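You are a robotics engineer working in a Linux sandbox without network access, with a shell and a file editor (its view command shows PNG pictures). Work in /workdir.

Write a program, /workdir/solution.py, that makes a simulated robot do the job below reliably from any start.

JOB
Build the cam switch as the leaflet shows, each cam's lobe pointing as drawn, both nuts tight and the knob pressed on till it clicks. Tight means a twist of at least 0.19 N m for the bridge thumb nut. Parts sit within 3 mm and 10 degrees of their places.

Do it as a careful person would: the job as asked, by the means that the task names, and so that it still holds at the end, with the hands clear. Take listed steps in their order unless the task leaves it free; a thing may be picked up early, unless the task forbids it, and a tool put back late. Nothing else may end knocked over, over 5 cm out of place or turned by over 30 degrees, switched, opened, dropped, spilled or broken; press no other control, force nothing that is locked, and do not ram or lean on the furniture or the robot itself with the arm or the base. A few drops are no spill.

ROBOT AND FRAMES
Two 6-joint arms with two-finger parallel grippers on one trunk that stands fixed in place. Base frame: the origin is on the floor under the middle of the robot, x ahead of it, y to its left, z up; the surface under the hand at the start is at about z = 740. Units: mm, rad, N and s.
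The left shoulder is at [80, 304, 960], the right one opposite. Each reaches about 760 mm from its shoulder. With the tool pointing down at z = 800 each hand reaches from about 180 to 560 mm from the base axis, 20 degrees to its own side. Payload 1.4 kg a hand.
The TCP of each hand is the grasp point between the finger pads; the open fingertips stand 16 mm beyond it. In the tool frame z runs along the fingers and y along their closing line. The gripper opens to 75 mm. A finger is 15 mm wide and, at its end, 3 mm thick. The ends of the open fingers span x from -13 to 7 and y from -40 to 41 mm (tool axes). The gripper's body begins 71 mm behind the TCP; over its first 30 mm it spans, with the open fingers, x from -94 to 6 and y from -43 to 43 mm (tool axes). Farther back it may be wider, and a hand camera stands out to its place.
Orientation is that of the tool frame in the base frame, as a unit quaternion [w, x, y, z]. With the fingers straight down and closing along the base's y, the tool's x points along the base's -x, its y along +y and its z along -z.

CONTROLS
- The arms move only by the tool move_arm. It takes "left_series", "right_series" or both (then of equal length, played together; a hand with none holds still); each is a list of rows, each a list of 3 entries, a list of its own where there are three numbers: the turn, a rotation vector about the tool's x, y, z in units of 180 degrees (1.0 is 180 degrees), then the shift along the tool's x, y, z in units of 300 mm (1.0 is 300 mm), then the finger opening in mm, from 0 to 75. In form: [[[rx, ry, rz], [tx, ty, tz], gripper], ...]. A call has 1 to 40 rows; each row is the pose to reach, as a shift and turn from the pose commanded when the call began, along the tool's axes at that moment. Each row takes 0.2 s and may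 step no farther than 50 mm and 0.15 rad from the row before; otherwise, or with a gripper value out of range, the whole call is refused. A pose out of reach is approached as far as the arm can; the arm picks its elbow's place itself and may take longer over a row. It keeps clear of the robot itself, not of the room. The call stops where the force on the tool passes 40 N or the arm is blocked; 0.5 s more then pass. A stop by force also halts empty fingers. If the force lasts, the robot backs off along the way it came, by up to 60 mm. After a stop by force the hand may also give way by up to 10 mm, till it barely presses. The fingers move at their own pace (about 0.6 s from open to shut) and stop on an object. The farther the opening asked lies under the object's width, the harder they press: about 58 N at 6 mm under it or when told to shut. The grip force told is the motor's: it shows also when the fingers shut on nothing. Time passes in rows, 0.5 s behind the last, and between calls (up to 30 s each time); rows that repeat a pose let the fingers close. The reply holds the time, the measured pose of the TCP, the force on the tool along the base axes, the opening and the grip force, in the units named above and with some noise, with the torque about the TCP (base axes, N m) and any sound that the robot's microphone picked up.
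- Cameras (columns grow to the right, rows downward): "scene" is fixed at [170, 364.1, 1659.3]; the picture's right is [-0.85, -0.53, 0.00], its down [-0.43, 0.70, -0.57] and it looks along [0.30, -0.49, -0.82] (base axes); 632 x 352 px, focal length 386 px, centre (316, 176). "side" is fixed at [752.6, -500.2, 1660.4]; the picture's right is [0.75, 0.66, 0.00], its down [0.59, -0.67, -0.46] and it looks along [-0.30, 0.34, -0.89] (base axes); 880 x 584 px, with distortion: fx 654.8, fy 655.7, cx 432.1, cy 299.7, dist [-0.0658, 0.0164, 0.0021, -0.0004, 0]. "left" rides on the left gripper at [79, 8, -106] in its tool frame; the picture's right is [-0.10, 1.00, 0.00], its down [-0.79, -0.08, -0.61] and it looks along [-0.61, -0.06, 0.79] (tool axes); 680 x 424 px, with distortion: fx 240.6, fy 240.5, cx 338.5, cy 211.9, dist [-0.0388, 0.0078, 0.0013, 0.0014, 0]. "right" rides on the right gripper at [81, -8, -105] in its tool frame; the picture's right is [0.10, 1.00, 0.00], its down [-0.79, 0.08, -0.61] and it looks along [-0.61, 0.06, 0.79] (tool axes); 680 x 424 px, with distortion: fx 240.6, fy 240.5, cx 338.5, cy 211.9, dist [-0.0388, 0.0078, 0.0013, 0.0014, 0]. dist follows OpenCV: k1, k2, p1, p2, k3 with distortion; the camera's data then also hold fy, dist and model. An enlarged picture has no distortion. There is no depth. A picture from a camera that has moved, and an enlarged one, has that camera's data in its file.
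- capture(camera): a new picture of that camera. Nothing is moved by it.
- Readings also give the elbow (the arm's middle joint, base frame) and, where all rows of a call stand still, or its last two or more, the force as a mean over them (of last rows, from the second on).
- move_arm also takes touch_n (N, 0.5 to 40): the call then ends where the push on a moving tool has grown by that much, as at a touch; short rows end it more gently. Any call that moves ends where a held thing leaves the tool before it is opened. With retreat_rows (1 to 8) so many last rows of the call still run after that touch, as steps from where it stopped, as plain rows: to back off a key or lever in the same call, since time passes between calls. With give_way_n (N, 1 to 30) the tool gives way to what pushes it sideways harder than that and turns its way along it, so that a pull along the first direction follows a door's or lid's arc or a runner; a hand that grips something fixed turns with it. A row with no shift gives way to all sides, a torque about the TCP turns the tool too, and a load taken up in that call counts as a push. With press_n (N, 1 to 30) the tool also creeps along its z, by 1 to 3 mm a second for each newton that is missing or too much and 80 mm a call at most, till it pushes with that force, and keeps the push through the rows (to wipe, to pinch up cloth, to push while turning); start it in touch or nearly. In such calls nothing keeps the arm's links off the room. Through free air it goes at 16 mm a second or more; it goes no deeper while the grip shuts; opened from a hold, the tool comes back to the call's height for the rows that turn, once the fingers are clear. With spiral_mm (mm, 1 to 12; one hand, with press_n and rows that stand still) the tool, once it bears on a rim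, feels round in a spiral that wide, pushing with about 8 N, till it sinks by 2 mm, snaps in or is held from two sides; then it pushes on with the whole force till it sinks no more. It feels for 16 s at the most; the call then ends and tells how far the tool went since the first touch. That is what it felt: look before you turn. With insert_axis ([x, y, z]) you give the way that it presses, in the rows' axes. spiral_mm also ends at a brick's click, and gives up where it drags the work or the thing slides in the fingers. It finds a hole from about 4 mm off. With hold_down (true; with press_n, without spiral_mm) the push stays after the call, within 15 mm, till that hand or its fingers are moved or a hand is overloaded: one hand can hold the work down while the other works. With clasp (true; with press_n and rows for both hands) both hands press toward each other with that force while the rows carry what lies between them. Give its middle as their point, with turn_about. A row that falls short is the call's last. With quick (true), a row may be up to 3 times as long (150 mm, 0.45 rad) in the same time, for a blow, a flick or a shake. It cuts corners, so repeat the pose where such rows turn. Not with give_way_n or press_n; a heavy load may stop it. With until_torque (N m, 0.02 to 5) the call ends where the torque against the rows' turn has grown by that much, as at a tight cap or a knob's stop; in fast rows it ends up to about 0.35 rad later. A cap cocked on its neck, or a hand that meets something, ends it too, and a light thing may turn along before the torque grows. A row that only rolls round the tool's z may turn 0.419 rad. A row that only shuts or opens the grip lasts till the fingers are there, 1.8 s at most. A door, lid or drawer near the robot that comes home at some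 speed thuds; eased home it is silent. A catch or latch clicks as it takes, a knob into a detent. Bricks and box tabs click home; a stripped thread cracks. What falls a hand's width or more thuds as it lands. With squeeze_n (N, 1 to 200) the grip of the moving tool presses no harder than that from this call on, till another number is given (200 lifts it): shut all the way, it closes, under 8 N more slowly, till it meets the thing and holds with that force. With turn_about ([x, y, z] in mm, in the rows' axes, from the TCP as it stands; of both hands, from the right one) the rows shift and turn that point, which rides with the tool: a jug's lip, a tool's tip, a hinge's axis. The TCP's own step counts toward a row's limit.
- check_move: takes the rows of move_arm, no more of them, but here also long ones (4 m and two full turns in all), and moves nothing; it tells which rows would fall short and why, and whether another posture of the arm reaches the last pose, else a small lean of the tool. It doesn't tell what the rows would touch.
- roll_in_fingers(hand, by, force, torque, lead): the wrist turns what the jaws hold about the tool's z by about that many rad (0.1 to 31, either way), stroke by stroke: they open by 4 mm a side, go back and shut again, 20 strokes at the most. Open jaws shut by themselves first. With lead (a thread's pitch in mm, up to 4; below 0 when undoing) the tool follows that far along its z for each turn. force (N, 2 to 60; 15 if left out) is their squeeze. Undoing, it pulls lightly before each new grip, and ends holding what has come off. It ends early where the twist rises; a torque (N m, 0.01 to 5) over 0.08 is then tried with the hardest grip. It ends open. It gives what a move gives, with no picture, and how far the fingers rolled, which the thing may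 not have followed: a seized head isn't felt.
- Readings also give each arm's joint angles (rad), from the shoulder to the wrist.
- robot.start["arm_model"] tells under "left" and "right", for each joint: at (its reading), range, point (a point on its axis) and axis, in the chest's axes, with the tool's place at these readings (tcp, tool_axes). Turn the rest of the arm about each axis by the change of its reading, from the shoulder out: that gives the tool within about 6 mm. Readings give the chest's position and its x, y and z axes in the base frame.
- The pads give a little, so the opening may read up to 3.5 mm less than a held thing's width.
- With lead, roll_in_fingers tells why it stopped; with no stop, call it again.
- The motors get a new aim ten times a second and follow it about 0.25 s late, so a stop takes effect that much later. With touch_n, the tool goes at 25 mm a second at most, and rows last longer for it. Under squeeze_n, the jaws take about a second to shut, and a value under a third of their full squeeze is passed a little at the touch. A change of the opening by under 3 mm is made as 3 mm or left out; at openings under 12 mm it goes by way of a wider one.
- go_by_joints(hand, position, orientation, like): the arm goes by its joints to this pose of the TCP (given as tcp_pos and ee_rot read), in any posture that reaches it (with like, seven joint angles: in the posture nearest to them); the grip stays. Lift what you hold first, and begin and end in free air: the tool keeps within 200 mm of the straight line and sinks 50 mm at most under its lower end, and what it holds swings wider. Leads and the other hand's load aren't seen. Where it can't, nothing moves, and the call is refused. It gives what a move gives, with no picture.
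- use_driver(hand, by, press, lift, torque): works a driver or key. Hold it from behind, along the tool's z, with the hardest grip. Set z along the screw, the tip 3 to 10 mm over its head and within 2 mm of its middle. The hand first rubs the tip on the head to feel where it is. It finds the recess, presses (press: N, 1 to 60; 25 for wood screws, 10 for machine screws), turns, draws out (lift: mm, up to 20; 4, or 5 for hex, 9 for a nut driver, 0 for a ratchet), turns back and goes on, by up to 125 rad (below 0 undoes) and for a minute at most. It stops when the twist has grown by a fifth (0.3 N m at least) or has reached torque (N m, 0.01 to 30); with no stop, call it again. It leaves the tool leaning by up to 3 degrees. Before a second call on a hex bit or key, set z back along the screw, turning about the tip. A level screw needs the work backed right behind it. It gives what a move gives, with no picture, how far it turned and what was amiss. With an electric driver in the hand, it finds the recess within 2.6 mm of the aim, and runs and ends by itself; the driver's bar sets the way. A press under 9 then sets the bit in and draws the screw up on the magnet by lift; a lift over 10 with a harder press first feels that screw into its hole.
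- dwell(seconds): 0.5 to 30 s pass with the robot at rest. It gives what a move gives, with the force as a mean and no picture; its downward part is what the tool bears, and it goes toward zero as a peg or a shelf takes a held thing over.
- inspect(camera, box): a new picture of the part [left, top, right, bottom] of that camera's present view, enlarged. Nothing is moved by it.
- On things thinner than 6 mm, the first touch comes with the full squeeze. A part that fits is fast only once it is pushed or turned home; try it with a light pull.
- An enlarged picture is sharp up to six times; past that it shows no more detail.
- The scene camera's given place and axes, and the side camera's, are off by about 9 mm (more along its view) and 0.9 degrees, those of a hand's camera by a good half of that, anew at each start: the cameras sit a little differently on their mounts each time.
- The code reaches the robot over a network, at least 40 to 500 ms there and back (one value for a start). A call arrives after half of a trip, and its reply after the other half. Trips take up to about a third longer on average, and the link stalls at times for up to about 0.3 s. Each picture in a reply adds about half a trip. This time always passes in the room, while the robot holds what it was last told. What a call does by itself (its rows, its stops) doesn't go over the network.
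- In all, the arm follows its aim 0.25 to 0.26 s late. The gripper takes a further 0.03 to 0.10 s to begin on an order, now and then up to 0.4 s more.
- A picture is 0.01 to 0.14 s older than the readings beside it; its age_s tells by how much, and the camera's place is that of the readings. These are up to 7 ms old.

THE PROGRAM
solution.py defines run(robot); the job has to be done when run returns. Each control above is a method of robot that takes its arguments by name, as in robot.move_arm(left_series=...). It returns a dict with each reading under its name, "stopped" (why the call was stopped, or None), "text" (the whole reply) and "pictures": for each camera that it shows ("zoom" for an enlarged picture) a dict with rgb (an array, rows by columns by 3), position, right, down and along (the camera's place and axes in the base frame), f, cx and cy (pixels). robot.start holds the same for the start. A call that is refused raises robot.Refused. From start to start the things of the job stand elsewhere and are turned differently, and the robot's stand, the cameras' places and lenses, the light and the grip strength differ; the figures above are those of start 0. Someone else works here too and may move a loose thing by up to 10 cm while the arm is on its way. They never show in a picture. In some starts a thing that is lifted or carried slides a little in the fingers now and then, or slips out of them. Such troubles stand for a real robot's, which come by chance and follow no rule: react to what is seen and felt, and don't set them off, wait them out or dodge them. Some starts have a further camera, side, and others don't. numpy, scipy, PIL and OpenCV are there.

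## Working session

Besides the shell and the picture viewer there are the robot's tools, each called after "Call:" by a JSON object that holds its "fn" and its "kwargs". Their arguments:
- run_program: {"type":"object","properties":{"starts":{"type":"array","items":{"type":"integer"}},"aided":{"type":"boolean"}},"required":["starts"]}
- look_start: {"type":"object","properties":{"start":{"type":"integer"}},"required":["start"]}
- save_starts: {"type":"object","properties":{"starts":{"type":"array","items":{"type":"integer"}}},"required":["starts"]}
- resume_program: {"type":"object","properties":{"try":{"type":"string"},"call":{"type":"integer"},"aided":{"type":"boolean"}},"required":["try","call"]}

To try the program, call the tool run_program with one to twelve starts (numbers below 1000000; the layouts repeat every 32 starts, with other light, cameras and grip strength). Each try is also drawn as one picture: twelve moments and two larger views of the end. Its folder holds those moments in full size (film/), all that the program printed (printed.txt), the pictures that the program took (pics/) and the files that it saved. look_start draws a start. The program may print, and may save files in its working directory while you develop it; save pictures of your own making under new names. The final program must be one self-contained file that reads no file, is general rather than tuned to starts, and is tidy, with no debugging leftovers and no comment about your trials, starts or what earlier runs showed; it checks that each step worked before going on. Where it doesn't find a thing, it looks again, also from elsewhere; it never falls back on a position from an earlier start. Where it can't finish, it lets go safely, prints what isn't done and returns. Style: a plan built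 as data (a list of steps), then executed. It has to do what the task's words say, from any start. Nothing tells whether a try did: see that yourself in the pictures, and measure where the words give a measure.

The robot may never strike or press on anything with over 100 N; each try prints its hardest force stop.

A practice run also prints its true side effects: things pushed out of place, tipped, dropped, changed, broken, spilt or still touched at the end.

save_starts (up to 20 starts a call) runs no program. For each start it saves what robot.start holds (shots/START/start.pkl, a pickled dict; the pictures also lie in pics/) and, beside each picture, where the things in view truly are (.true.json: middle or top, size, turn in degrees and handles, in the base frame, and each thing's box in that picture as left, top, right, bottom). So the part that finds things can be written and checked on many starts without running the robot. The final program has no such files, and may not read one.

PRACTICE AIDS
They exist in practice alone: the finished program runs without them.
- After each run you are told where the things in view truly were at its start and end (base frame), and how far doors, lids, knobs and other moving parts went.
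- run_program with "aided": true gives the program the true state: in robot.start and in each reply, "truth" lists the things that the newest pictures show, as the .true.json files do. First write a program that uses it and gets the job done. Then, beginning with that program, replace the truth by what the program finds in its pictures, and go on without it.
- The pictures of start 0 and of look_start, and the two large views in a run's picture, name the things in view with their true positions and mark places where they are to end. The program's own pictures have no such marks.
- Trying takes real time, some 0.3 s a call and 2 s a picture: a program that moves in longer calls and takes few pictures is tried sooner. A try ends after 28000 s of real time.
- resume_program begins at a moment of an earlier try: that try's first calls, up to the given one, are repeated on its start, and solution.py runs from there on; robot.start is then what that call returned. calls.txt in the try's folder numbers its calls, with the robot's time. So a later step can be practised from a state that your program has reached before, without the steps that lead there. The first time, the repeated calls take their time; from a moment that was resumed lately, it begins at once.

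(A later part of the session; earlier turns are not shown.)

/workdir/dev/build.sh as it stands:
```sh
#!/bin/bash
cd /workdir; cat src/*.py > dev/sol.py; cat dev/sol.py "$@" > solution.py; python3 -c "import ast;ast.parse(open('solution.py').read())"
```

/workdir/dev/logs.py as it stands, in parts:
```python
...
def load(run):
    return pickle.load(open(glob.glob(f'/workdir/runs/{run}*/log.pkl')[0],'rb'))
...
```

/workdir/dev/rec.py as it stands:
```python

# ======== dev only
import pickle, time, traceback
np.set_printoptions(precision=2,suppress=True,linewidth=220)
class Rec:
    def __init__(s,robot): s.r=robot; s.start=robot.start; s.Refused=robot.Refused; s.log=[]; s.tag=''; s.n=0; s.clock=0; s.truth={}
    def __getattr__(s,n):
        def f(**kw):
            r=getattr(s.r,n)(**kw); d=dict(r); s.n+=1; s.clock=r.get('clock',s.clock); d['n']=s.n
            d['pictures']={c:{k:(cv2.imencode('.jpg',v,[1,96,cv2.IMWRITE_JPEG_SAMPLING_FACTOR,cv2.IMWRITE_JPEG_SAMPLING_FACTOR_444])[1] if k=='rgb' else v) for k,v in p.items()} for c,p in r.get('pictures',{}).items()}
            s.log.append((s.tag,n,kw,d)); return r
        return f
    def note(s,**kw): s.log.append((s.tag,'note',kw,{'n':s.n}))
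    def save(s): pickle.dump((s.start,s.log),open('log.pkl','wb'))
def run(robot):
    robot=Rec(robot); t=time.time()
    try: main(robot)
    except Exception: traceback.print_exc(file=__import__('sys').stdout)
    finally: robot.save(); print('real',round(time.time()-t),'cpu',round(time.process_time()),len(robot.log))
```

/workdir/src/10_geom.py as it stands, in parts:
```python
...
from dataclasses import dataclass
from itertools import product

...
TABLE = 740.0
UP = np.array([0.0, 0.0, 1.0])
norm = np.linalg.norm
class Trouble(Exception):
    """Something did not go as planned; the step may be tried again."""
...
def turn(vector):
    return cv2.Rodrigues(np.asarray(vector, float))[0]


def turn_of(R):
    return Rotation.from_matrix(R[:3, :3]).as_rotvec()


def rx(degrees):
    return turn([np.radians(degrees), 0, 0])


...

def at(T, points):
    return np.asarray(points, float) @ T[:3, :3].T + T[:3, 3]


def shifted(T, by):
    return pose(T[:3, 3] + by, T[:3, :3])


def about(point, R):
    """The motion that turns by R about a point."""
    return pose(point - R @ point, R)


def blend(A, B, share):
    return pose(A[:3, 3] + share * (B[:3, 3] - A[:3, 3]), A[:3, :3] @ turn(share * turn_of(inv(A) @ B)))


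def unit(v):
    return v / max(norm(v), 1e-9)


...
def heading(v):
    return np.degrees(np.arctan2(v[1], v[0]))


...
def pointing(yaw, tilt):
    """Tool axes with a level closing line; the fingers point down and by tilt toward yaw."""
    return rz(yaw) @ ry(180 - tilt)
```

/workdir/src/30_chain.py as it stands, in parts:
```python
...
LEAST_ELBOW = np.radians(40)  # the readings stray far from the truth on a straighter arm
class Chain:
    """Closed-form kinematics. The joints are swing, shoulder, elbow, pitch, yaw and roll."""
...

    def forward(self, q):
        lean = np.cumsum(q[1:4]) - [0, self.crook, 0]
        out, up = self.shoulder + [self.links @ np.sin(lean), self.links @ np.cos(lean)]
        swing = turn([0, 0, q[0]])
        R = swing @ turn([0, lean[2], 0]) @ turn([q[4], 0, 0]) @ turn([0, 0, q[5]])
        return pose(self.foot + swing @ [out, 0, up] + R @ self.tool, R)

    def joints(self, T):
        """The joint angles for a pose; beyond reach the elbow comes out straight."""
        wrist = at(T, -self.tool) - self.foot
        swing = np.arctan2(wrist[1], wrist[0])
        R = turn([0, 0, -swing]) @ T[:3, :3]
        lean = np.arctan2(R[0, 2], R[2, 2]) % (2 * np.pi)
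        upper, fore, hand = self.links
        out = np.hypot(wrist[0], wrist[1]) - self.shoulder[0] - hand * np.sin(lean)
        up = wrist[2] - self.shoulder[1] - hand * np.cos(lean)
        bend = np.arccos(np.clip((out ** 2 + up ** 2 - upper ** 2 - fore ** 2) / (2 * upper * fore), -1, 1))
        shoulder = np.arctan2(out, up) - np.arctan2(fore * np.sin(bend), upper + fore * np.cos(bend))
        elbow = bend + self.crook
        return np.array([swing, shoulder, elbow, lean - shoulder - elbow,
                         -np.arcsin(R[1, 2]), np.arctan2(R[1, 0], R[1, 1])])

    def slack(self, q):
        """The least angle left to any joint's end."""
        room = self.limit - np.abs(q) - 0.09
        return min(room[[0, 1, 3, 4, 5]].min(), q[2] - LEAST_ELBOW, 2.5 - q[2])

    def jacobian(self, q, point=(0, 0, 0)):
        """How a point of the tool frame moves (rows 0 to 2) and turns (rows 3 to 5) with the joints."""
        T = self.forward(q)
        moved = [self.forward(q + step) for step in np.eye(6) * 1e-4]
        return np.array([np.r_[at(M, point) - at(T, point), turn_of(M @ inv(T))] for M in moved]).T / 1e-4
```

```bash
cd /workdir; python3 - <<'E'
s=open('src/10_geom.py').read()
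a=s.index('def rx(degrees)'); b=s.index('def at(T')
s=s[:a]+'''def spin(axis, angle):
    """Turns about the x, y or z axis (0, 1, 2), one for each angle."""
    R = np.zeros(np.shape(angle) + (3, 3))
    i, j = (axis + 1) % 3, (axis + 2) % 3
    R[..., axis, axis] = 1
    R[..., i, i] = R[..., j, j] = np.cos(angle)
    R[..., j, i] = np.sin(angle)
    R[..., i, j] = -np.sin(angle)
    return R


def rx(degrees):
    return spin(0, np.radians(degrees))


def ry(degrees):
    return spin(1, np.radians(degrees))


def rz(degrees):
    return spin(2, np.radians(degrees))


def pose(p=(0, 0, 0), R=np.eye(3)):
    T = np.zeros(np.broadcast_shapes(np.shape(p)[:-1], np.shape(R)[:-2]) + (4, 4))
    T[..., :3, :3], T[..., :3, 3], T[..., 3, 3] = R, p, 1
    return T


def inv(T):
    return np.linalg.inv(T)


'''+s[b:]
s=s.replace("return pose(T[:3, 3] + by, T[:3, :3])","return pose(T[..., :3, 3] + by, T[..., :3, :3])")
open('src/10_geom.py','w').write(s)

s=open('src/30_chain.py').read()
a=s.index('    def forward'); b=s.index('    def jacobian')
s=s[:a]+'''    def forward(self, q):
        lean = np.cumsum(q[..., 1:4], -1) - [0, self.crook, 0]
        out, up = self.shoulder[0] + np.sin(lean) @ self.links, self.shoulder[1] + np.cos(lean) @ self.links
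        R = spin(2, q[..., 0]) @ spin(1, lean[..., 2]) @ spin(0, q[..., 4]) @ spin(2, q[..., 5])
        wrist = np.stack([out * np.cos(q[..., 0]), out * np.sin(q[..., 0]), up], -1)
        return pose(self.foot + wrist + R @ self.tool, R)

    def joints(self, T):
        """The joint angles for poses; beyond reach the elbow comes out straight."""
        x, y, z = np.moveaxis(T[..., :3, 3] - T[..., :3, :3] @ self.tool - self.foot, -1, 0)
        swing = np.arctan2(y, x)
        R = spin(2, -swing) @ T[..., :3, :3]
        lean = np.arctan2(R[..., 0, 2], R[..., 2, 2]) % (2 * np.pi)
        upper, fore, hand = self.links
        out = np.hypot(x, y) - self.shoulder[0] - hand * np.sin(lean)
        up = z - self.shoulder[1] - hand * np.cos(lean)
        bend = np.arccos(np.clip((out ** 2 + up ** 2 - upper ** 2 - fore ** 2) / (2 * upper * fore), -1, 1))
        shoulder = np.arctan2(out, up) - np.arctan2(fore * np.sin(bend), upper + fore * np.cos(bend))
        elbow = bend + self.crook
        return np.stack([swing, shoulder, elbow, lean - shoulder - elbow,
                         -np.arcsin(np.clip(R[..., 1, 2], -1, 1)), np.arctan2(R[..., 1, 0], R[..., 1, 1])], -1)

    def slack(self, q):
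        """The least angle left to any joint's end."""
        room = self.limit - np.abs(q) - 0.09
        room[..., 2] = np.minimum(q[..., 2] - LEAST_ELBOW, 2.5 - q[..., 2])
        return room.min(-1)

'''+s[b:]
open('src/30_chain.py','w').write(s)
E
cat > src/20_vision.py <<'E'
# ---------------------------------------------------------------- seeing

DIRECTIONS = 8  # edge directions told apart in the coarse search


def ring(radius, count, centre=(0, 0), start=0):
    angle = np.radians(start + np.arange(count) * 360 / count)
    return centre + radius * np.c_[np.cos(angle), np.sin(angle)]


def rect(length, width, centre=(0, 0)):
    return np.array([[-1, -1], [1, -1], [1, 1], [-1, 1]]) * [length / 2, width / 2] + centre


def level(outline, z):
    return np.c_[outline, np.full(len(outline), z)]


class Shape:
    """Weighted edge points to look for, and convex solids that hide things or stand in the way."""

    def __init__(self):
        self.edge = np.zeros((0, 7))  # place, direction, weight
        self.cones = []
        self.planes = np.zeros((0, 4))
        self.first = []
        self.corners = np.zeros((0, 3))

    def line(self, a, b, weight, count):
        if weight:
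            self.edge = np.vstack([self.edge, self.dots(a, b, weight, count)])

    @staticmethod
    def dots(a, b, weight, count):
        a, b = np.array(a, float), np.array(b, float)
        share = 0.05 + 0.9 * (np.arange(count) + 0.5) / count
        return np.c_[a + np.outer(share, b - a), np.tile([*unit(b - a), weight], (count, 1))]

    def circle(self, centre, z, radius, weight, count, span=(0, 360)):
        angle = np.radians(span[0] + (np.arange(count) + 0.5) / count * (span[1] - span[0]))
        c, s = np.cos(angle), np.sin(angle)
        self.edge = np.vstack([self.edge, np.c_[level(centre + radius * np.c_[c, s], z), -s, c, 0 * s, weight + 0 * s]])

    def outline(self, corners, weight, count):
        for a, b in zip(corners, np.roll(corners, 1, 0)):
            self.line(a, b, weight, count)

    def solid(self, *corners):
        corners = np.vstack(corners)
        self.first.append(len(self.planes))
        self.planes = np.vstack([self.planes, np.unique(ConvexHull(corners).equations.round(4), axis=0)])
        self.corners = np.vstack([self.corners, corners])

    def prism(self, foot, top, weights, counts):
        """Weights are for the top, side and foot edges; counts for the level and the side edges."""
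        self.solid(foot, top)
        self.outline(top, weights[0], counts[0])
        self.outline(foot, weights[2], counts[0])
        for a, b in zip(foot, top):
            self.line(a, b, weights[1], counts[1])

    def cone(self, centre, z0, r0, z1, r1, weight=0, count=0):
        self.solid(level(ring(r0, 16, centre), z0), level(ring(r1, 16, centre), z1))
        if weight:
            self.cones.append((np.array(centre), z0, r0, z1, r1, weight, count))

    def edges(self, eye):
        """The fixed edges and the outlines of the round faces as seen from the eye."""
        edges = [self.edge]
        for centre, z0, r0, z1, r1, weight, count in self.cones:
            toward = eye[:2] - centre
            cosine = (r0 + (r1 - r0) * (eye[2] - z0) / (z1 - z0)) / max(norm(toward), 1e-6)
            for side in (-1, 1) if abs(cosine) < 1 else ():
                angle = np.arctan2(toward[1], toward[0]) + side * np.arccos(cosine)
                out = np.array([np.cos(angle), np.sin(angle)])
                edges.append(self.dots([*centre + r0 * out, z0], [*centre + r1 * out, z1], weight, count))
        return np.vstack(edges)

    def hides(self, eye, points, margin):
        outside = self.planes @ [*eye, 1] - margin
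        rate = (points - eye) @ self.planes[:, :3].T
        rate[np.abs(rate) < 1e-9] = 1e-9
        cross = -outside / rate
        enter = np.maximum.reduceat(np.where(rate < 0, cross, 0), self.first, axis=1)
        leave = np.minimum.reduceat(np.where(rate > 0, cross, 1), self.first, axis=1)
        return ((enter < leave) & (enter < 1) & (leave > 0)).any(1)

    def distance(self, points):
        """About how far each point lies outside the solids."""
        return np.maximum.reduceat(points @ self.planes[:, :3].T + self.planes[:, 3], self.first, axis=1).min(1)


class View:
    """An undistorted picture and the pose of the camera that took it."""

    def __init__(self, picture, camera):
        self.camera, self.f = camera, picture["f"]
        self.centre = np.array([picture["cx"], picture["cy"]]) - 0.5
        self.rgb = picture["rgb"]
        self.image = cv2.GaussianBlur(self.rgb.astype(np.float32), (0, 0), 0.8)
        self.size = np.array(self.rgb.shape[1::-1])

    def project(self, local):
        return local[..., :2] / np.maximum(local[..., 2:], 1e-3) * self.f + self.centre

    def pixel(self, points):
        return self.project(at(inv(self.camera), points))

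    def ray(self, pixel):
        return unit(self.camera[:3, :3] @ [*(pixel - self.centre) / self.f, 1])

    def inside(self, pixels, border=3):
        return ((pixels > border) & (pixels < self.size - 1 - border)).all(-1)

    def visible(self, shape, T, screens=()):
        """Edge points in sight, their weights, pixels and normals. Screens are (shape, pose) pairs."""
        M = inv(self.camera) @ T
        eye = inv(M)[:3, 3]
        edge = shape.edges(eye)
        local = at(M, edge[:, :3])
        edge = edge[(local[:, 2] > 20) & self.inside(self.project(local))]
        if shape.first:
            edge = edge[~shape.hides(eye, edge[:, :3], -0.15)]
        for screen, S in screens:
            edge = edge[~screen.hides(at(inv(S), self.camera[:3, 3]), at(inv(S) @ T, edge[:, :3]), 0.7)]
        local = at(M, edge[:, :3])
        pixels = self.project(local)
        along = self.project(local + 0.1 * edge[:, 3:6] @ M[:3, :3].T) - pixels
        length = norm(along, axis=1)
        keep = length > 0.012 * self.f / local[:, 2]
        normals = along[keep, ::-1] / length[keep, None] * [-1, 1]
        return edge[keep, :3], edge[keep, 6], pixels[keep], normals

    def edges_near(self, pixels, normals, reach):
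        """The three strongest edges along each normal: their offsets and how sure they are."""
        steps = np.arange(-reach - 2, reach + 3)
        profile = 0
        for aside in (-1.5, 0, 1.5):
            grid = (pixels + aside * normals[:, ::-1] * [1, -1])[:, None] + steps[:, None] * normals[:, None]
            profile = profile + cv2.remap(self.image, grid.astype(np.float32), None, cv2.INTER_LINEAR,
                                          borderMode=cv2.BORDER_REPLICATE) / 3
        slope = np.sqrt(((profile[:, 2:] - profile[:, :-2]) ** 2).mean(2)) / 2
        a, b, c = slope[:, :-2], slope[:, 1:-1], slope[:, 2:]
        strength = np.where((b > a) & (b >= c), b, 0)
        offset = steps[2:-2] + 0.5 * (a - c) / np.minimum(a - 2 * b + c, -1e-6) * (strength > 0)
        best = np.argsort(-strength, axis=1)[:, :3]
        strength = np.take_along_axis(strength, best, 1)
        sure = strength ** 2 / (strength ** 2 + 1.5 ** 2) * np.sqrt(strength / (strength[:, :1] + 1e-6))
        return np.take_along_axis(offset, best, 1), sure

    def edge_maps(self, shrink):
        """For each direction, how much more edge there is at a pixel than round it."""
        image = 16 * np.sqrt(cv2.resize(self.image, None, fx=1 / shrink, fy=1 / shrink, interpolation=cv2.INTER_AREA) + 4)
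        gx, gy = cv2.Sobel(image, -1, 1, 0) / 8, cv2.Sobel(image, -1, 0, 1) / 8
        a, b = (gx * gx - gy * gy).mean(2), 2 * (gx * gy).mean(2)
        strength, angle = np.hypot(a, b), np.arctan2(b, a)
        maps = []
        for k in range(DIRECTIONS):
            edge = strength / (strength + 1.5 ** 2) * np.maximum(np.cos(angle - 2 * np.pi * k / DIRECTIONS), 0) ** 2
            edge = (edge + cv2.dilate(edge, np.ones((3, 3), np.uint8))) / 2
            maps.append(edge - 0.6 * cv2.blur(edge, (13, 13)))
        return np.array(maps, np.float32)


def search(shape, guesses, view, radius, shrink=2, screens=()):
    """Slides each guessed pose over the picture by up to radius pixels; gives them back best first."""
    r = int(radius / shrink)
    maps = np.pad(view.edge_maps(shrink), ((0, 0), (r + 1, r + 1), (r + 1, r + 1)))
    found = []
    for T in guesses:
        _, weights, pixels, normals = view.visible(shape, T, screens)
        if len(weights) < 12:
            continue
        bins = np.round(np.arctan2(normals[:, 1], normals[:, 0]) / np.pi * DIRECTIONS).astype(int) % DIRECTIONS
        votes = np.zeros((2 * r + 1, 2 * r + 1), np.float32)
        for k, (x, y), weight in zip(bins, ((pixels + 0.5) / shrink).astype(int) + 1, weights.astype(np.float32)):
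            votes += weight * maps[k, y:y + 2 * r + 1, x:x + 2 * r + 1]
        y, x = np.unravel_index(votes.argmax(), votes.shape)
        was, now = view.ray(pixels.mean(0)), view.ray(pixels.mean(0) + np.array([x - r, y - r]) * shrink)
        found.append((votes[y, x] / (weights.sum() + 10), about(view.camera[:3, 3], turn(np.cross(was, now))) @ T))
    return [T for _, T in sorted(found, key=lambda item: -item[0])]


def fit(sights, T, reaches=(12, 6, 3), screens=(), spread=None):
    """Pulls a pose onto the edges in (shape, view) pairs. Gives the pose and the share of edges met.

    With spread (mm and degrees along and about the shape's axes) the first guess counts as a measurement."""
    guess, score = T, 0
    trust = np.zeros(6) if spread is None else 1 / (np.array(spread) * np.r_[1, 1, 1, np.radians([1, 1, 1])]) ** 2
    for reach in reaches:
        matches = []
        for shape, view in sights:
            points, weights, pixels, normals = view.visible(shape, T, screens)
            if len(points) > 2:
                offsets, sure = view.edges_near(pixels, normals, reach)
                matches.append((view, points, weights, normals, (pixels * normals).sum(1)[:, None] + offsets, sure))
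        if not matches:
            return T, 0
        for sigma in np.maximum(reach * np.array([0.6, 0.4, 0.28, 0.2, 0.2]), 0.6):
            back = inv(T) @ guess
            H, g, met, total = np.diag(trust), trust * np.r_[back[:3, 3], turn_of(back)], 0, 5
            for view, points, weights, normals, targets, sure in matches:
                M = inv(view.camera) @ T
                local = at(M, points)
                miss = targets - (view.project(local) * normals).sum(1)[:, None]
                pull = sure / (1 + (miss / sigma) ** 2) ** 2
                pick = np.arange(len(miss)), pull.argmax(1)
                slide = np.c_[normals, -(normals * local[:, :2]).sum(1) / local[:, 2]] * view.f / local[:, 2:] @ M[:3, :3]
                J = np.c_[slide, np.cross(points, slide)]
                w = pull[pick] * weights / sigma ** 2
                H, g = H + J.T @ (J * w[:, None]), g + J.T @ (w * miss[pick])
                met, total = met + weights @ (sure[pick] * np.exp(-miss[pick] ** 2 / 2)), total + weights.sum()
            step = np.linalg.solve(H + np.diag([0.02] * 3 + [30] * 3), g)
            T, score = T @ pose(step[:3], turn(step[3:])), met / total
    return T, score


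E
cat > src/25_shapes.py <<'E'
# ---------------------------------------------------------------- shapes
# The base's frame lies on the table under the plate's middle, x toward the shaft. Each part's
# frame lies in its underside, z up when it is seated.

PLATE_TOP = 11.85
STUDS = [(-56, 0), (56, 0)]
SHAFT = (13, 0)
PIN_CENTRE = (-17, 0)
PIN_OFFSETS = np.array([(-5.15, -11.1), (5.15, 11.1)])
PIN_TIP, SHOULDER, SHAFT_TIP, STUD_TIP = 73.5, 75, 94, 95
AXIS = (0, 0)


def base_shape():
    shape = Shape()
    plate = rect(142.9, 82.9)
    shape.prism(level(plate, 0), level(plate, PLATE_TOP), (0.3, 0.1, 0.1), (20, 2))
    for screw in rect(124, 64):
        shape.circle(screw, 12.55, 4, 1.5, 16)
        shape.circle(screw, 12.55, 1.9, 0.7, 10)
    for stud in STUDS:
        hexagon = ring(6.03, 6, stud, 30)
        shape.prism(level(hexagon, PLATE_TOP), level(hexagon, SHOULDER), (1, 0.6, 0.3), (2, 12))
        shape.cone(stud, SHOULDER, 2.9, STUD_TIP - 1.2, 2.9, 0.7, 6)
        shape.cone(stud, STUD_TIP - 1.2, 2.9, STUD_TIP, 2)
        shape.circle(stud, STUD_TIP, 2, 1, 12)
        shape.circle(stud, SHOULDER, 2.9, 0.3, 8)
    square = rect(10.03, 10.03, SHAFT)
    shape.prism(level(square, PLATE_TOP), level(square, 71), (1, 0.6, 0.3), (3, 12))
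    shape.prism(level(square, 71), level(rect(5.9, 5.9, SHAFT), 74.9), (0.5, 1, 0), (2, 2))
    shape.cone(SHAFT, 74.9, 2.98, SHAFT_TIP - 1.5, 2.98, 1, 6)
    shape.cone(SHAFT, SHAFT_TIP - 1.5, 2.98, SHAFT_TIP, 2)
    shape.circle(SHAFT, SHAFT_TIP, 2, 1, 12)
    for pin in PIN_CENTRE + PIN_OFFSETS:
        shape.cone(pin, PLATE_TOP, 1.35, PIN_TIP - 1.3, 1.35, 1, 14)
        shape.cone(pin, PIN_TIP - 1.3, 1.35, PIN_TIP, 0.45, 0.5, 1)
        shape.circle(pin, PIN_TIP, 0.45, 0.4, 6)
        shape.circle(pin, PLATE_TOP, 1.35, 0.3, 6)
    shape.outline([(x, -42.1, 6.2 + z) for x, z in rect(68.8, 6.2)], 0.6, 6)  # the label
    return shape


def barrier_shape():
    shape = Shape()
    shape.prism(level(rect(20, 34), 0), level(rect(20, 34), 5), (1, 0.5, 0.7), (10, 2))
    for hole, z in product(PIN_OFFSETS, (0, 5)):
        shape.circle(hole, z, 1.86, 1, 12)
    return shape


def switch_shape():
    shape = Shape()
    shape.prism(level(rect(15.8, 27.7), 0), level(rect(15.8, 27.7), 10.15), (1, 1, 0.7), (10, 4))
    for hole, z in product(PIN_OFFSETS, (0, 10.15)):
        shape.circle(hole, z, 1.88, 0.7, 12)
    for y in (-9, 0, 9):  # terminals
        for aside, z in ((0.3, 7.4), (-0.3, 7.4), (0, 2.1)):
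            shape.line((-8.3, y + aside, z), (-15, y + aside, z), 0.7, 4)
        shape.line((-15, y, 2.1), (-15, y, 7.4), 0.7, 2)
    for z in (4.1, 7.25):  # lever
        shape.line((8.65, -12, z), (11.54, 12, z), 0.5, 10)
    shape.line((11.54, 12, 4.1), (11.54, 12, 7.25), 0.5, 2)
    return shape


def cam_shape():
    shape = Shape()
    shape.cone(AXIS, 0, 15, 12.1, 15, 1, 5)
    shape.cone(AXIS, 12.1, 10.05, 14.93, 10.05, 0.5, 1)
    shape.circle(AXIS, 0, 15.01, 0.8, 32, (35, 325))
    shape.circle(AXIS, 12.1, 14.8, 1, 32, (35, 325))
    shape.circle(AXIS, 12.1, 10.05, 0.3, 16)
    shape.circle(AXIS, 14.93, 10.05, 0.7, 24)
    lobe = [(12.7, -8.35), (20.11, -4.62), (22.19, -2.07), (22.19, 2.07), (20.11, 4.62), (12.7, 8.35)]
    foot, top = level(lobe, 0), level(lobe, 12.1)
    shape.solid(foot, top)
    for k, count in enumerate((5, 2, 2, 2, 5)):
        shape.line(foot[k], foot[k + 1], 1, count)
        shape.line(top[k], top[k + 1], 1.3, count)
        shape.line(foot[k], top[k], 0.3 * (k > 0), 3)
    for z in (0, 14.93):
        shape.outline(level(rect(10.71, 10.71), z), 1.3, 6)
    return shape


def bridge_shape():
    shape = Shape()
    shape.prism(level(rect(135.7, 29.7), 0), level(rect(135.7, 29.7), 7.7), (1, 0.5, 0.6), (18, 2))
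    for hole, z in product(STUDS + [SHAFT], (0, 7.7)):
        shape.circle(hole, z, 3.6, 1.2, 12)
    return shape


def nut_shape():
    shape = Shape()
    shape.cone(AXIS, 0, 7.6, 4.8, 7.6, 1, 3)
    shape.cone(AXIS, 4.8, 12.2, 13.7, 12.2, 1, 5)
    shape.cone(AXIS, 13.7, 12.2, 14.3, 11.6)
    for z, radius, weight, count in ((0, 7.6, 1, 20), (4.8, 7.6, 0.4, 16), (4.8, 12.2, 1, 32), (13.7, 12.2, 0.5, 32),
                                     (14.3, 11.6, 0.7, 32), (0, 3.1, 1, 12), (14.3, 3.1, 1, 12)):
        shape.circle(AXIS, z, radius, weight, count)
    return shape


def knob_shape():
    shape = Shape()
    shape.cone(AXIS, 0, 11, 17, 11, 1, 8)
    shape.cone(AXIS, 17, 11, 18, 10)
    for z, radius, weight, count in ((0, 11, 1, 32), (17, 11, 0.8, 32), (18, 10, 0.5, 32), (0, 3.1, 1, 12)):
        shape.circle(AXIS, z, radius, weight, count)
    return shape


@cache
def gripper_shape(opening):
    """Fingers, body and camera in the tool frame; the edges are those that the hand's camera sees."""
    shape = Shape()
    sections = [(16, -5, 3), (-11.4, -31.5, 7.1), (-36, -55, 17), (-52, -94, 23), (-71, -94, 30)]  # z, back, thickness
    for side in (-1, 1):
        def on(x, depth, z):
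            return x, side * (opening / 2 + depth), z
        for pair in zip(sections, sections[1:]):
            shape.solid([on(x, depth, z) for z, back, thick in pair for x in (back, 7) for depth in (0, thick)])
        shape.line(on(7, 3.04, 13.5), on(7, 7.08, -9.44), 1, 12)
        shape.line(on(7, 7.08, -11.44), on(7.42, 16.58, -35), 1, 12)
        shape.line(on(6.4, 0.5, 15.4), on(6.4, 2, 15.4), 2, 3)
        shape.line(on(3, 0.1, 14.56), on(-0.95, 0.1, 14.56), opening > 45, 6)
        shape.line(on(-4.95, 0.1, 14), on(-22, 0.26, -5), opening > 45, 12)
    shape.solid(level(rect(100, 86, (-44, 0)), -71), level(rect(100, 86, (-44, 0)), -170))
    return shape


BASE = base_shape()


E
sed -i 's/^from itertools import product/from functools import cache\nfrom itertools import product/' src/10_geom.py
cat src/*.py > dev/sol.py; python3 -c "
import sys; sys.path.insert(0,'dev')
from sol import *
import pickle
st=pickle.load(open('shots/3/start.pkl','rb')); C=Chain(st,'left')
T=pose([[450,100,800],[400,200,850]],pointing(np.array([10,-20]),np.array([20,5]))); q=C.joints(T); print(q,C.slack(q),abs(C.forward(q)-T).max(), C.slack(q[0]))
print(len(BASE.edge),len(BASE.planes),len(gripper_shape(50).planes))
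"
```

```text
[[-0.49598567  0.67766552  1.64338275  0.54274754 -0.21416207 -0.64046634]
 [-0.29098177  0.49433361  1.7205995   0.83953951  0.00505954  0.05786355]] [0.76822448 0.60635049] 1.7053025658242404e-13 0.7682244761347561
652 214 54
```

```bash
cd /workdir; sed -i 's/on(-22, 0.26, -5)/on(-22, 0.1, -5)/' src/25_shapes.py; cat > src/40_hand.py <<'E'
# How far each joint's aim has to lead it before it moves, upward and downward in its reading.
FRICTION = np.radians([[0.45, 1.35, 1.0, 0.9, 0.93, 0.85], [-0.45, -1.95, -1.0, -0.9, -0.93, -0.85]])
# A one-row pulse moves a joint by this share of its size beyond a threshold.
PULSE_GAIN = np.array([0.3, 0.85, 0.6, 0.33, 0.36, 0.36])
PULSE_THRESHOLD = np.radians([0.6, 2.3, 1.8, 0.9, 1.2, 1.1])
WRIST = [3, 4, 5]
CARRY_HEIGHT = 885.0


def camera_pose(picture):
    axes = np.array([picture["right"], picture["down"], picture["along"]]).T
    return pose(picture["position"], Rotation.from_matrix(axes).as_matrix())


def row_lengths(A, B):
    """How many rows of move_arm it takes from one pose to another."""
    return max(norm(B[:3, 3] - A[:3, 3]) / 48, norm(turn_of(inv(A) @ B)) / 0.145)


class Hand:
    """One arm with its gripper and camera. Poses given to and by it are true ones, not readings."""

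    def __init__(self, robot, side):
        self.robot, self.side = robot, side
        self.sign = 1 if side == "left" else -1
        self.chain = Chain(robot.start, side)
        self.errors = np.zeros(15)  # joint offsets behind the tool's turn, those behind its place, a shift
        self.take_in(robot.start)
        self.aim, self.aim_known = self.read, False
        self.opening = self.width
        self.lens = robot.start["pictures"][side]
        self.mount = self.stated_mount = inv(self.read) @ camera_pose(self.lens)
        self.base = None  # where this hand last saw the base
        self.grip = None  # the tool's pose in the frame of the part that it holds

    # ---- where it is

    def take_in(self, reply):
        self.read = pose(reply[self.side + "_tcp_pos"],
                         Rotation.from_quat(np.roll(reply[self.side + "_ee_rot"], -1)).as_matrix())
        self.width = reply[self.side + "_gripper_width"]
        self.reply = reply

    @property
    def q(self):
        return self.chain.joints(self.read)

    @property
    def tool(self):
        return self.forward(self.q)

    def forward(self, q, errors=None):
        turned, placed, shift = np.split(self.errors if errors is None else errors, [6, 12])
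        return pose(self.chain.forward(q + placed)[..., :3, 3] + shift, self.chain.forward(q + turned)[..., :3, :3])

    def joints(self, T):
        read = T
        for _ in range(3):
            q = self.chain.joints(read)
            read, got = self.chain.forward(q), self.forward(q)
            read = pose(read[..., :3, 3] + T[..., :3, 3] - got[..., :3, 3], (read @ inv(got) @ T)[..., :3, :3])
        return self.chain.joints(read)

    def slack(self, T):
        return np.minimum(self.chain.slack(self.joints(T)), self.chain.slack(self.chain.joints(T)))

    # ---- seeing

    def look(self, points):
        """An enlarged picture of the place that the points span."""
        local = at(inv(self.tool @ self.mount), points)
        flat = np.clip(local[:, :2] / np.maximum(local[:, 2:], 1), -1.6, 1.6)
        square = (flat ** 2).sum(1, keepdims=True)
        k1, k2 = self.lens["dist"][:2]
        pixels = flat * (1 + k1 * square + k2 * square ** 2) * self.lens["f"] + [self.lens["cx"], self.lens["cy"]]
        size = np.array(self.lens["rgb"].shape[1::-1])
        low, high = np.clip(pixels.min(0), 0, size), np.clip(pixels.max(0), 0, size)
        half = np.maximum((high - low) / 2, size / 12)
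        middle = np.clip((low + high) / 2, half, size - half)
        box = np.r_[middle - half, middle + half].round(1).tolist()
        picture = self.robot.inspect(camera=self.side, box=box)["pictures"]["zoom"]
        self.read = camera_pose(picture) @ inv(self.stated_mount)
        return View(picture, self.tool @ self.mount)

    def fingers(self):
        """The gripper as a screen for fits."""
        return gripper_shape(round(self.width * 2) / 2), self.tool

    # ---- moving

    def send(self, aims, openings=None, **options):
        """Plays joint aims as rows, filled in and split into calls as the limits ask."""
        rows, last = [], self.aim
        for q, opening in zip(aims, [self.opening] * len(aims) if openings is None else openings):
            T = self.chain.forward(q)
            count = max(1, int(np.ceil(row_lengths(last, T))))
            rows += [(blend(last, T, k / count), opening) for k in range(1, count + 1)]
            last = T
        while rows:
            batch, rows = rows[:40], rows[40:]
            steps = [(inv(self.aim) @ T, opening) for T, opening in batch]
            series = [[(turn_of(S) / np.pi).tolist(), (S[:3, 3] / 300).tolist(), float(opening)] for S, opening in steps]
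            self.take_in(self.robot.move_arm(**{self.side + "_series": series}, **options))
            self.aim, self.opening = batch[-1]
            if self.reply["stopped"] or "out of reach" in self.reply["text"]:
                self.aim, self.aim_known = self.read, False
                return False
        return True

    def ramp(self, poses, start, pace=0.8):
        """Joint aims that ease along poses from the joints at start, each leading its joint by the friction."""
        path = [start] + list(self.joints(np.array(poses)))
        read = self.chain.forward(np.array(path))
        marks = np.cumsum([0] + [row_lengths(A, B) + 1e-6 for A, B in zip(read, read[1:])])
        strides = np.r_[0.4, 0.8, np.ones(max(0, int(np.ceil(marks[-1] / pace - 2.1)))), 0.55, 0.25, 0.1]
        stops = np.cumsum(strides) / strides.sum() * marks[-1]
        qs = np.array([np.interp(stops, marks, joint) for joint in np.transpose(path)]).T
        aims, lead, held = [], np.zeros(6), start.copy()
        for q in qs:
            due = np.abs(q - held) > np.radians(0.12)
            lead[due] = np.where(q > held, *FRICTION)[due]
            held[due] = q[due]
            aims.append(q + lead)
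        return aims + aims[-1:] * 2 + [qs[-1]]

    def line(self, A, B):
        count = int(np.ceil(row_lengths(A, B) * 2)) + 1
        return [blend(A, B, k / count) for k in range(1, count + 1)]

    def glide(self, *goals, opening=None, pace=0.8):
        """Goes along straight lines through the goals."""
        self.opening = self.opening if opening is None else opening
        poses = [T for A, B in zip([self.tool, *goals], goals) for T in self.line(A, B)]
        return self.send(self.ramp(poses, self.q, pace))

    def above(self, T):
        """The pose at carrying height over T, drawn in toward the shoulder as far as reach asks."""
        inward = unit((self.chain.foot - T[:3, 3]) * [1, 1, 0])
        poses = shifted(T, UP * max(0, CARRY_HEIGHT - T[2, 3]) + np.outer(np.arange(0, 120, 5), inward))
        return poses[np.argmax(np.minimum(self.slack(poses), min(0.03, self.slack(T))))]

    def travel(self, goal, opening=None):
        """Goes up, over everything that stands on the table and down to the goal."""
        self.opening = self.opening if opening is None else opening
        A, B = self.above(self.tool), self.above(goal)
        if not self.aim_known:
            self.glide(shifted(A, UP * 10))
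            self.fix_aim()
        share = np.linspace(0, 1, 20)[1:, None]
        over = self.forward(self.joints(A) * (1 - share) + self.joints(B) * share)
        over[:, 2, 3] = np.maximum(over[:, 2, 3], min(A[2, 3], B[2, 3]))
        if not self.send(self.ramp(self.line(self.tool, A) + list(over) + self.line(B, goal), self.q)):
            raise Trouble(f"the {self.side} arm was stopped on its way")

    def fix_aim(self):
        """Rows count from the robot's own aim; after a stop it is set anew, in free air."""
        try:
            self.take_in(self.robot.go_by_joints(
                hand=self.side, position=self.read[:3, 3].tolist(), like=list(self.reply[self.side + "_joint angles"]),
                orientation=np.roll(Rotation.from_matrix(self.read[:3, :3]).as_quat(), 1).tolist()), )
        except self.robot.Refused:
            pass
        self.aim_known = True

    def pulse(self, steps):
        """Moves joints by less than their friction lets a plain aim do."""
        q = self.q
        size = np.where(np.abs(steps) > np.radians(0.04), np.abs(steps) / PULSE_GAIN + PULSE_THRESHOLD, 0)
        self.send([q + np.sign(steps) * np.minimum(size, np.radians(4.5)), q + steps])

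    def set_opening(self, opening, **options):
        self.send([self.q], [opening], **options)

    def park(self):
        rest = pose([300, self.sign * 330, 960], pointing(0, 5))
        if norm(self.tool[:3, 3] - rest[:3, 3]) > 60 and self.sign * self.tool[1, 3] < 300:
            self.travel(rest)


E
python3 - <<'E'
s=open('/workdir/src/40_hand.py').read()
s=s.replace('''        try:
            self.take_in(self.robot.go_by_joints(
                hand=self.side, position=self.read[:3, 3].tolist(), like=list(self.reply[self.side + "_joint angles"]),
                orientation=np.roll(Rotation.from_matrix(self.read[:3, :3]).as_quat(), 1).tolist()), )
        except self.robot.Refused:
            pass
        self.aim_known = True
''','''        here = self.read
        try:
            self.take_in(self.robot.go_by_joints(
                hand=self.side, position=here[:3, 3].tolist(), like=list(self.reply[self.side + "_joint angles"]),
                orientation=np.roll(Rotation.from_matrix(here[:3, :3]).as_quat(), 1).tolist()))
            self.aim, self.aim_known = here, True
        except self.robot.Refused:
            pass
''')
open('/workdir/src/40_hand.py','w').write(s)
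E
cat > src/50_calib.py <<'E'
# ---------------------------------------------------------------- learning the robot's errors

BASE_MIDDLE = np.array([0, 0, 45.0])
BASE_SPAN = np.vstack([level(rect(150, 90), 0), level(rect(124, 20), 100)])


def span(middle, reach):
    """The corners of a cube."""
    return middle + reach * np.array(list(product((-1, 1), repeat=3)))


def viewing(hand, point, yaw, tilt, distance, ahead=14):
    """The tool pose that has the point in sight, so many degrees clear of the fingertips."""
    R = pointing(yaw, tilt)
    sight = R @ ry(ahead) @ hand.mount[:3, 2]
    return pose(point - distance * sight - R @ hand.mount[:3, 3], R)


def learn_mount(hand):
    """Finds where the camera sits by looking at the fingers over the bare table."""
    for place in ([320, 280], [310, 200], [310, 370]):
        hand.travel(pose([place[0], hand.sign * place[1], 900], pointing(0, -10)))
        sights = []
        for opening in (70, 46, 20):
            hand.set_opening(opening)
            view = hand.look(at(hand.tool, [(7, y, z) for y in (-54, 54) for z in (-40, 34)]))
            view.camera = hand.mount
            sights.append((gripper_shape(hand.width), view))
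        guesses = shifted(pose(), np.outer(np.arange(-12, 13, 3), hand.mount[:3, 2]))
        fits = [fit(sights, pose(at(T, [5, 0, 10]) - [5, 0, 10]), (10, 6, 3, 3), spread=[8] * 3 + [0.4] * 3)
                for T in search(sights[0][0], guesses, sights[0][1], 40, 1)[:3]]
        T, score = max(fits, key=lambda found: found[1])
        trace('mount', hand.side, T[:3, 3], np.degrees(turn_of(T)), [round(f[1], 2) for f in fits])
        if score > 0.45:
            hand.mount = inv(T) @ hand.mount
            return
    raise Trouble(f"the {hand.side} camera does not show its fingers clearly")


def learn_errors(hands, sightings, base):
    """Fits the arms' errors and the base's place to sightings of (hand, joints, base in the camera's frame)."""
    def base_at(x):
        return pose([x[0], x[1], TABLE], rz(x[2]))

    def misses(x):
        errors = dict(zip(hands, x[3:].reshape(-1, 15) * scale))
        out = [x[3:]]
        for hand, q, seen in sightings:
            M = inv(base_at(x)) @ hand.forward(q, errors[hand]) @ hand.mount @ seen
            out += [at(M, BASE_MIDDLE) - BASE_MIDDLE, np.degrees(turn_of(M)) / 0.25]
        return np.concatenate(out)

    scale = np.r_[np.radians([0.7, 0.01, 0.01, 3, 3, 4] + [0.7] * 6), 8, 8, 8]
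    start = np.r_[base[:2, 3], heading(base[:, 0]), np.concatenate([hand.errors / scale for hand in hands])]
    best = least_squares(misses, start, loss="soft_l1", f_scale=2)
    for hand, errors in zip(hands, best.x[3:].reshape(-1, 15)):
        hand.errors, hand.base = errors * scale, base_at(best.x)
    trace('errors', np.abs(best.fun[30:]).reshape(-1, 6).max(1), best.x[:3])


E
cat >> dev/rec.py <<'E'
def trace(*a):
    print(f'[{REC[0].n if REC else 0} {REC[0].clock if REC else 0:.0f}]',*[round(float(x),2) if isinstance(x,(float,np.floating)) else x for x in a],flush=True)
REC=[]
E
sed -i 's/robot=Rec(robot); t=time.time()/robot=Rec(robot); REC.append(robot); t=time.time()/' dev/rec.py
cat > dev/x_survey.py <<'E'
def things(r): return r.get('truth',[])
def main(robot):
    hands=[Hand(robot,'left'),Hand(robot,'right')]; tr=robot.start['truth']; print(type(tr))
    allt=tr if isinstance(tr,list) else [t for v in tr.values() for t in (v['things'] if isinstance(v,dict) else v)]
    b=[t for t in allt if t['name']=='cam switch base'][0]; B=pose([*b['centre'][:2],TABLE],rz(b['yaw'])); robot.note(truth=allt)
    S=[]
    for h in hands:
        robot.tag='mount'; learn_mount(h)
        robot.tag='basefind'; h.travel(viewing(h,np.array([510,0,770]),-25*h.sign,12,400,18))
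        v=h.look(np.array([(x,y,z) for x in(400,630) for y in(-280,280) for z in(740,840)])); robot.note(cam=v.camera)
        T=B
        c=search(BASE,[about(at(B,BASE_MIDDLE),rz(a)@ry(e))@B for a in(-6,0,6) for e in(0,)],v,90,1)
        T,sc=max([fit([(BASE,v)],T,(8,4,3,3)) for T in c],key=lambda f:f[1]); trace('first',sc,at(T,BASE_MIDDLE)-at(B,BASE_MIDDLE),np.degrees(turn_of(inv(B)@T)))
        S.append((h,h.q,inv(v.camera)@T)); learn_errors(hands,S,B)
        robot.tag='baseview'
        rad=heading(h.base[:2,3]-h.chain.foot[:2])
        for dy,tilt,d in((-35,10,290),(0,25,270),(35,10,290),(0,0,270)):
            G=viewing(h,at(h.base,BASE_MIDDLE),rad+dy,tilt,d)
            trace('view',G[:3,3],h.slack(G))
            if h.slack(G)<0.05: continue
            h.travel(G); trace('landed',h.tool[:3,3]-G[:3,3],np.degrees(h.q-h.joints(G))); v=h.look(at(h.base,BASE_SPAN*1.15)); robot.note(cam=v.camera)
            T=search(BASE,[h.base],v,50)[0]; T,sc=fit([(BASE,v)],T,(12,6,3,3)); trace('base',sc,at(T,BASE_MIDDLE)-at(h.base,BASE_MIDDLE),np.degrees(turn_of(inv(h.base)@T)))
            if sc>0.4: S.append((h,h.q,inv(v.camera)@T)); learn_errors(hands,S,h.base)
        trace('err',np.degrees(h.errors[:12]),h.errors[12:])
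        if h.sign>0:
            robot.tag='leaflet'; h.travel(viewing(h,np.array([740,h.base[1,3],850]),-25,40,400)); h.look(span(np.array([740,h.base[1,3],850]),170))
        robot.tag='zone'; y0=h.base[1,3]+255*h.sign; R=pointing(0,15); h.travel(pose(np.array([290,y0,1080])-R@h.mount[:3,3],R))
        v=h.look(np.array([(x,y0+y,740) for x in(380,700) for y in(-260,260)])); robot.note(cam=v.camera,side=h.side,base=h.base,B=B,tool=h.tool,width=h.width)
        robot.tag='zoom'
        for t in allt:
            if t['name']!='cam switch base' and (t['centre'][1]-B[1,3])*h.sign>0 and any(k in t['name'] for k in('cam','nut','switch')) and 'leaf' not in t['name']:
                v=h.look(span(np.array(t['centre'])+h.base[:3,3]-B[:3,3],75 if 'bridge' in t['name'] and 'nut' not in t['name'] else 30)); robot.note(cam=v.camera,t=t)
        h.park()
E
dev/build.sh dev/rec.py dev/x_survey.py
```

```text
(no output)
```

Call:
{"fn": "run_program", "kwargs": {"starts": [1,2], "aided": true}}

```text
start 1: the program ran to its end; ended at 54 s after 36 calls; force stops 0; side effects: none; picture: runs/015_start1/film.png
truly, at the start (base frame, mm): cam switch base middle [502.0, 37.0, 789.0], turned -55.0 degrees; fibre barrier middle [550.0, 333.0, 757.0], turned -90.0 degrees; lever switch middle [605.0, 326.0, 753.0], turned -173.0 degrees; red cam middle [474.0, -138.0, 756.0], turned 69.0 degrees; fibre barrier middle [550.0, 281.0, 757.0], turned -90.0 degrees; lever switch middle [647.0, 388.0, 745.0], turned -29.0 degrees; yellow cam middle [484.0, -226.0, 756.0], turned 119.0 degrees; fibre barrier middle [550.0, 229.0, 757.0], turned -90.0 degrees; lever switch middle [645.0, 193.0, 750.0], turned 132.0 degrees; blue cam middle [537.0, -310.0, 748.0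], turned 146.0 degrees; fibre barrier middle [550.0, 177.0, 757.0], turned -90.0 degrees; lever switch middle [467.0, 202.0, 753.0], turned 160.0 degrees; white cam middle [541.0, -123.0, 756.0], turned 0.0 degrees; switch bridge middle [606.0, -195.0, 752.0], turned -176.0 degrees; bridge thumb nut middle [482.0, 386.0, 747.0], turned 71.0 degrees; bridge thumb nut middle [594.0, 190.0, 755.0], turned 174.0 degrees
truly, at the end (base frame, mm): cam switch base middle [502.0, 37.0, 789.0], turned -55.0 degrees; fibre barrier middle [550.0, 333.0, 757.0], turned -90.0 degrees; lever switch middle [605.0, 326.0, 753.0], turned -173.0 degrees; red cam middle [474.0, -138.0, 756.0], turned 69.0 degrees; fibre barrier middle [550.0, 281.0, 757.0], turned -90.0 degrees; lever switch middle [647.0, 388.0, 745.0], turned -29.0 degrees; yellow cam middle [484.0, -226.0, 756.0], turned 119.0 degrees; fibre barrier middle [550.0, 229.0, 757.0], turned -90.0 degrees; lever switch middle [645.0, 193.0, 750.0], turned 132.0 degrees; blue cam middle [537.0, -310.0, 748.0], turned 146.0 degrees; fibre barrier middle [550.0, 177.0, 757.0], turned -90.0 degrees; lever switch middle [467.0, 202.0, 753.0], turned 160.0 degrees; white cam middle [541.0, -123.0, 756.0], turned 0.0 degrees; switch bridge middle [606.0, -195.0, 752.0], turned -176.0 degrees; bridge thumb nut middle [482.0, 386.0, 747.0], turned 71.0 degrees; bridge thumb nut middle [594.0, 190.0, 755.0], turned 174.0 degrees
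<class 'list'>
[9 12] mount left [2.41 1.95 6.94] [-0.15  0.42 -0.37] [np.float64(0.96), np.float64(0.96), np.float64(0.96)]
[11 17] first 0.79 [ 8.61 -0.83  8.72] [ 2.81 -0.08 -1.93]
[11 17] errors [0.06] [501.54  30.92 -56.64]
[11 17] view [487.22  96.97 926.88] 0.03
[11 17] view [434.65  85.75 891.81] 0.81
[12 21] landed [-1.22  0.91  0.23] [-0.03 -0.15  0.1   0.28 -0.11  0.11]
[13 21] base 0.73 [-0.24  1.21  1.4 ] [ 0.36 -0.09  0.43]
[13 21] errors [0.78 0.78] [500.24  33.73 -55.22]
[13 21] view [433.27  42.87 926.88] 0.17
[14 25] landed [-0.56 -0.33  1.1 ] [-0.   -0.4   0.44 -0.28  0.19 -0.05]
[15 25] base 0.82 [-1.86 -1.71  0.31] [ 0.11  0.01 -0.17]
[15 25] errors [0.54 1.   1.42] [500.18  34.23 -55.89]
[15 25] view [478.69  61.4  918.  ] -0.46
[15 25] err [-0.25  0.    0.    1.3   2.35 -1.65  0.25  0.08  0.26  0.35  0.01 -0.11] [ 0.   -0.   -4.59]
[35 50] mount right [ 1.41 -1.3  -1.82] [-0.3  -0.04 -0.08] [np.float64(0.94), np.float64(0.94), np.float64(0.94)]
Traceback (most recent call last):
  File "solution.py", line 779, in run
    try: main(robot)
         ~~~~^^^^^^^
  File "solution.py", line 793, in main
    robot.tag='basefind'; h.travel(viewing(h,np.array([510,0,770]),-25*h.sign,12,400,18))
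                          ~~~~~~~~^^^^^^^^^^^^^^^^^^^^^^^^^^^^^^^^^^^^^^^^^^^^^^^^^^^^^^^
  File "solution.py", line 675, in travel
    raise Trouble(f"the {self.side} arm was stopped on its way")
<run_path>.Trouble: the right arm was stopped on its way
real 76 cpu 3 47

start 2: the program ran to its end; ended at 16 s after 10 calls; force stops 0; side effects: none; picture: runs/015_start2/film.png
truly, at the start (base frame, mm): cam switch base middle [487.0, 66.0, 789.0], turned -107.0 degrees; fibre barrier middle [550.0, 383.0, 757.0], turned -90.0 degrees; lever switch middle [488.0, 390.0, 753.0], turned -36.0 degrees; red cam middle [477.0, -73.0, 756.0], turned 0.0 degrees; fibre barrier middle [550.0, 331.0, 757.0], turned -90.0 degrees; lever switch middle [494.0, 459.0, 745.0], turned -130.0 degrees; yellow cam middle [477.0, -277.0, 748.0], turned 118.0 degrees; fibre barrier middle [550.0, 279.0, 757.0], turned -90.0 degrees; lever switch middle [480.0, 280.0, 753.0], turned -90.0 degrees; blue cam middle [542.0, -169.0, 756.0], turned 153.0 degrees; fibre barrier middle [550.0, 227.0, 757.0], turned -90.0 degrees; lever switch middle [480.0, 228.0, 753.0], turned -90.0 degrees; white cam middle [553.0, -102.0, 756.0], turned 66.0 degrees; switch bridge middle [603.0, -135.0, 752.0], turned -90.0 degrees; bridge thumb nut middle [634.0, 347.0, 755.0], turned -3.0 degrees; bridge thumb nut middle [426.0, 321.0, 751.0], turned 110.0 degrees
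truly, at the end (base frame, mm): cam switch base middle [487.0, 66.0, 789.0], turned -107.0 degrees; fibre barrier middle [550.0, 383.0, 757.0], turned -90.0 degrees; lever switch middle [488.0, 390.0, 753.0], turned -36.0 degrees; red cam middle [477.0, -73.0, 756.0], turned 0.0 degrees; fibre barrier middle [550.0, 331.0, 757.0], turned -90.0 degrees; lever switch middle [494.0, 459.0, 745.0], turned -130.0 degrees; yellow cam middle [477.0, -277.0, 748.0], turned 118.0 degrees; fibre barrier middle [550.0, 279.0, 757.0], turned -90.0 degrees; lever switch middle [480.0, 280.0, 753.0], turned -90.0 degrees; blue cam middle [542.0, -169.0, 756.0], turned 153.0 degrees; fibre barrier middle [550.0, 227.0, 757.0], turned -90.0 degrees; lever switch middle [480.0, 228.0, 753.0], turned -90.0 degrees; white cam middle [553.0, -102.0, 756.0], turned 66.0 degrees; switch bridge middle [603.0, -135.0, 752.0], turned -90.0 degrees; bridge thumb nut middle [634.0, 347.0, 755.0], turned -3.0 degrees; bridge thumb nut middle [426.0, 321.0, 751.0], turned 110.0 degrees
<class 'list'>
[9 13] mount left [-2.63  4.88  2.54] [ 0.42 -0.33 -0.87] [np.float64(0.95), np.float64(0.95), np.float64(0.27)]
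Traceback (most recent call last):
  File "solution.py", line 779, in run
    try: main(robot)
         ~~~~^^^^^^^
  File "solution.py", line 793, in main
    robot.tag='basefind'; h.travel(viewing(h,np.array([510,0,770]),-25*h.sign,12,400,18))
                          ~~~~~~~~^^^^^^^^^^^^^^^^^^^^^^^^^^^^^^^^^^^^^^^^^^^^^^^^^^^^^^^
  File "solution.py", line 675, in travel
    raise Trouble(f"the {self.side} arm was stopped on its way")
<run_path>.Trouble: the left arm was stopped on its way
real 21 cpu 1 11
```

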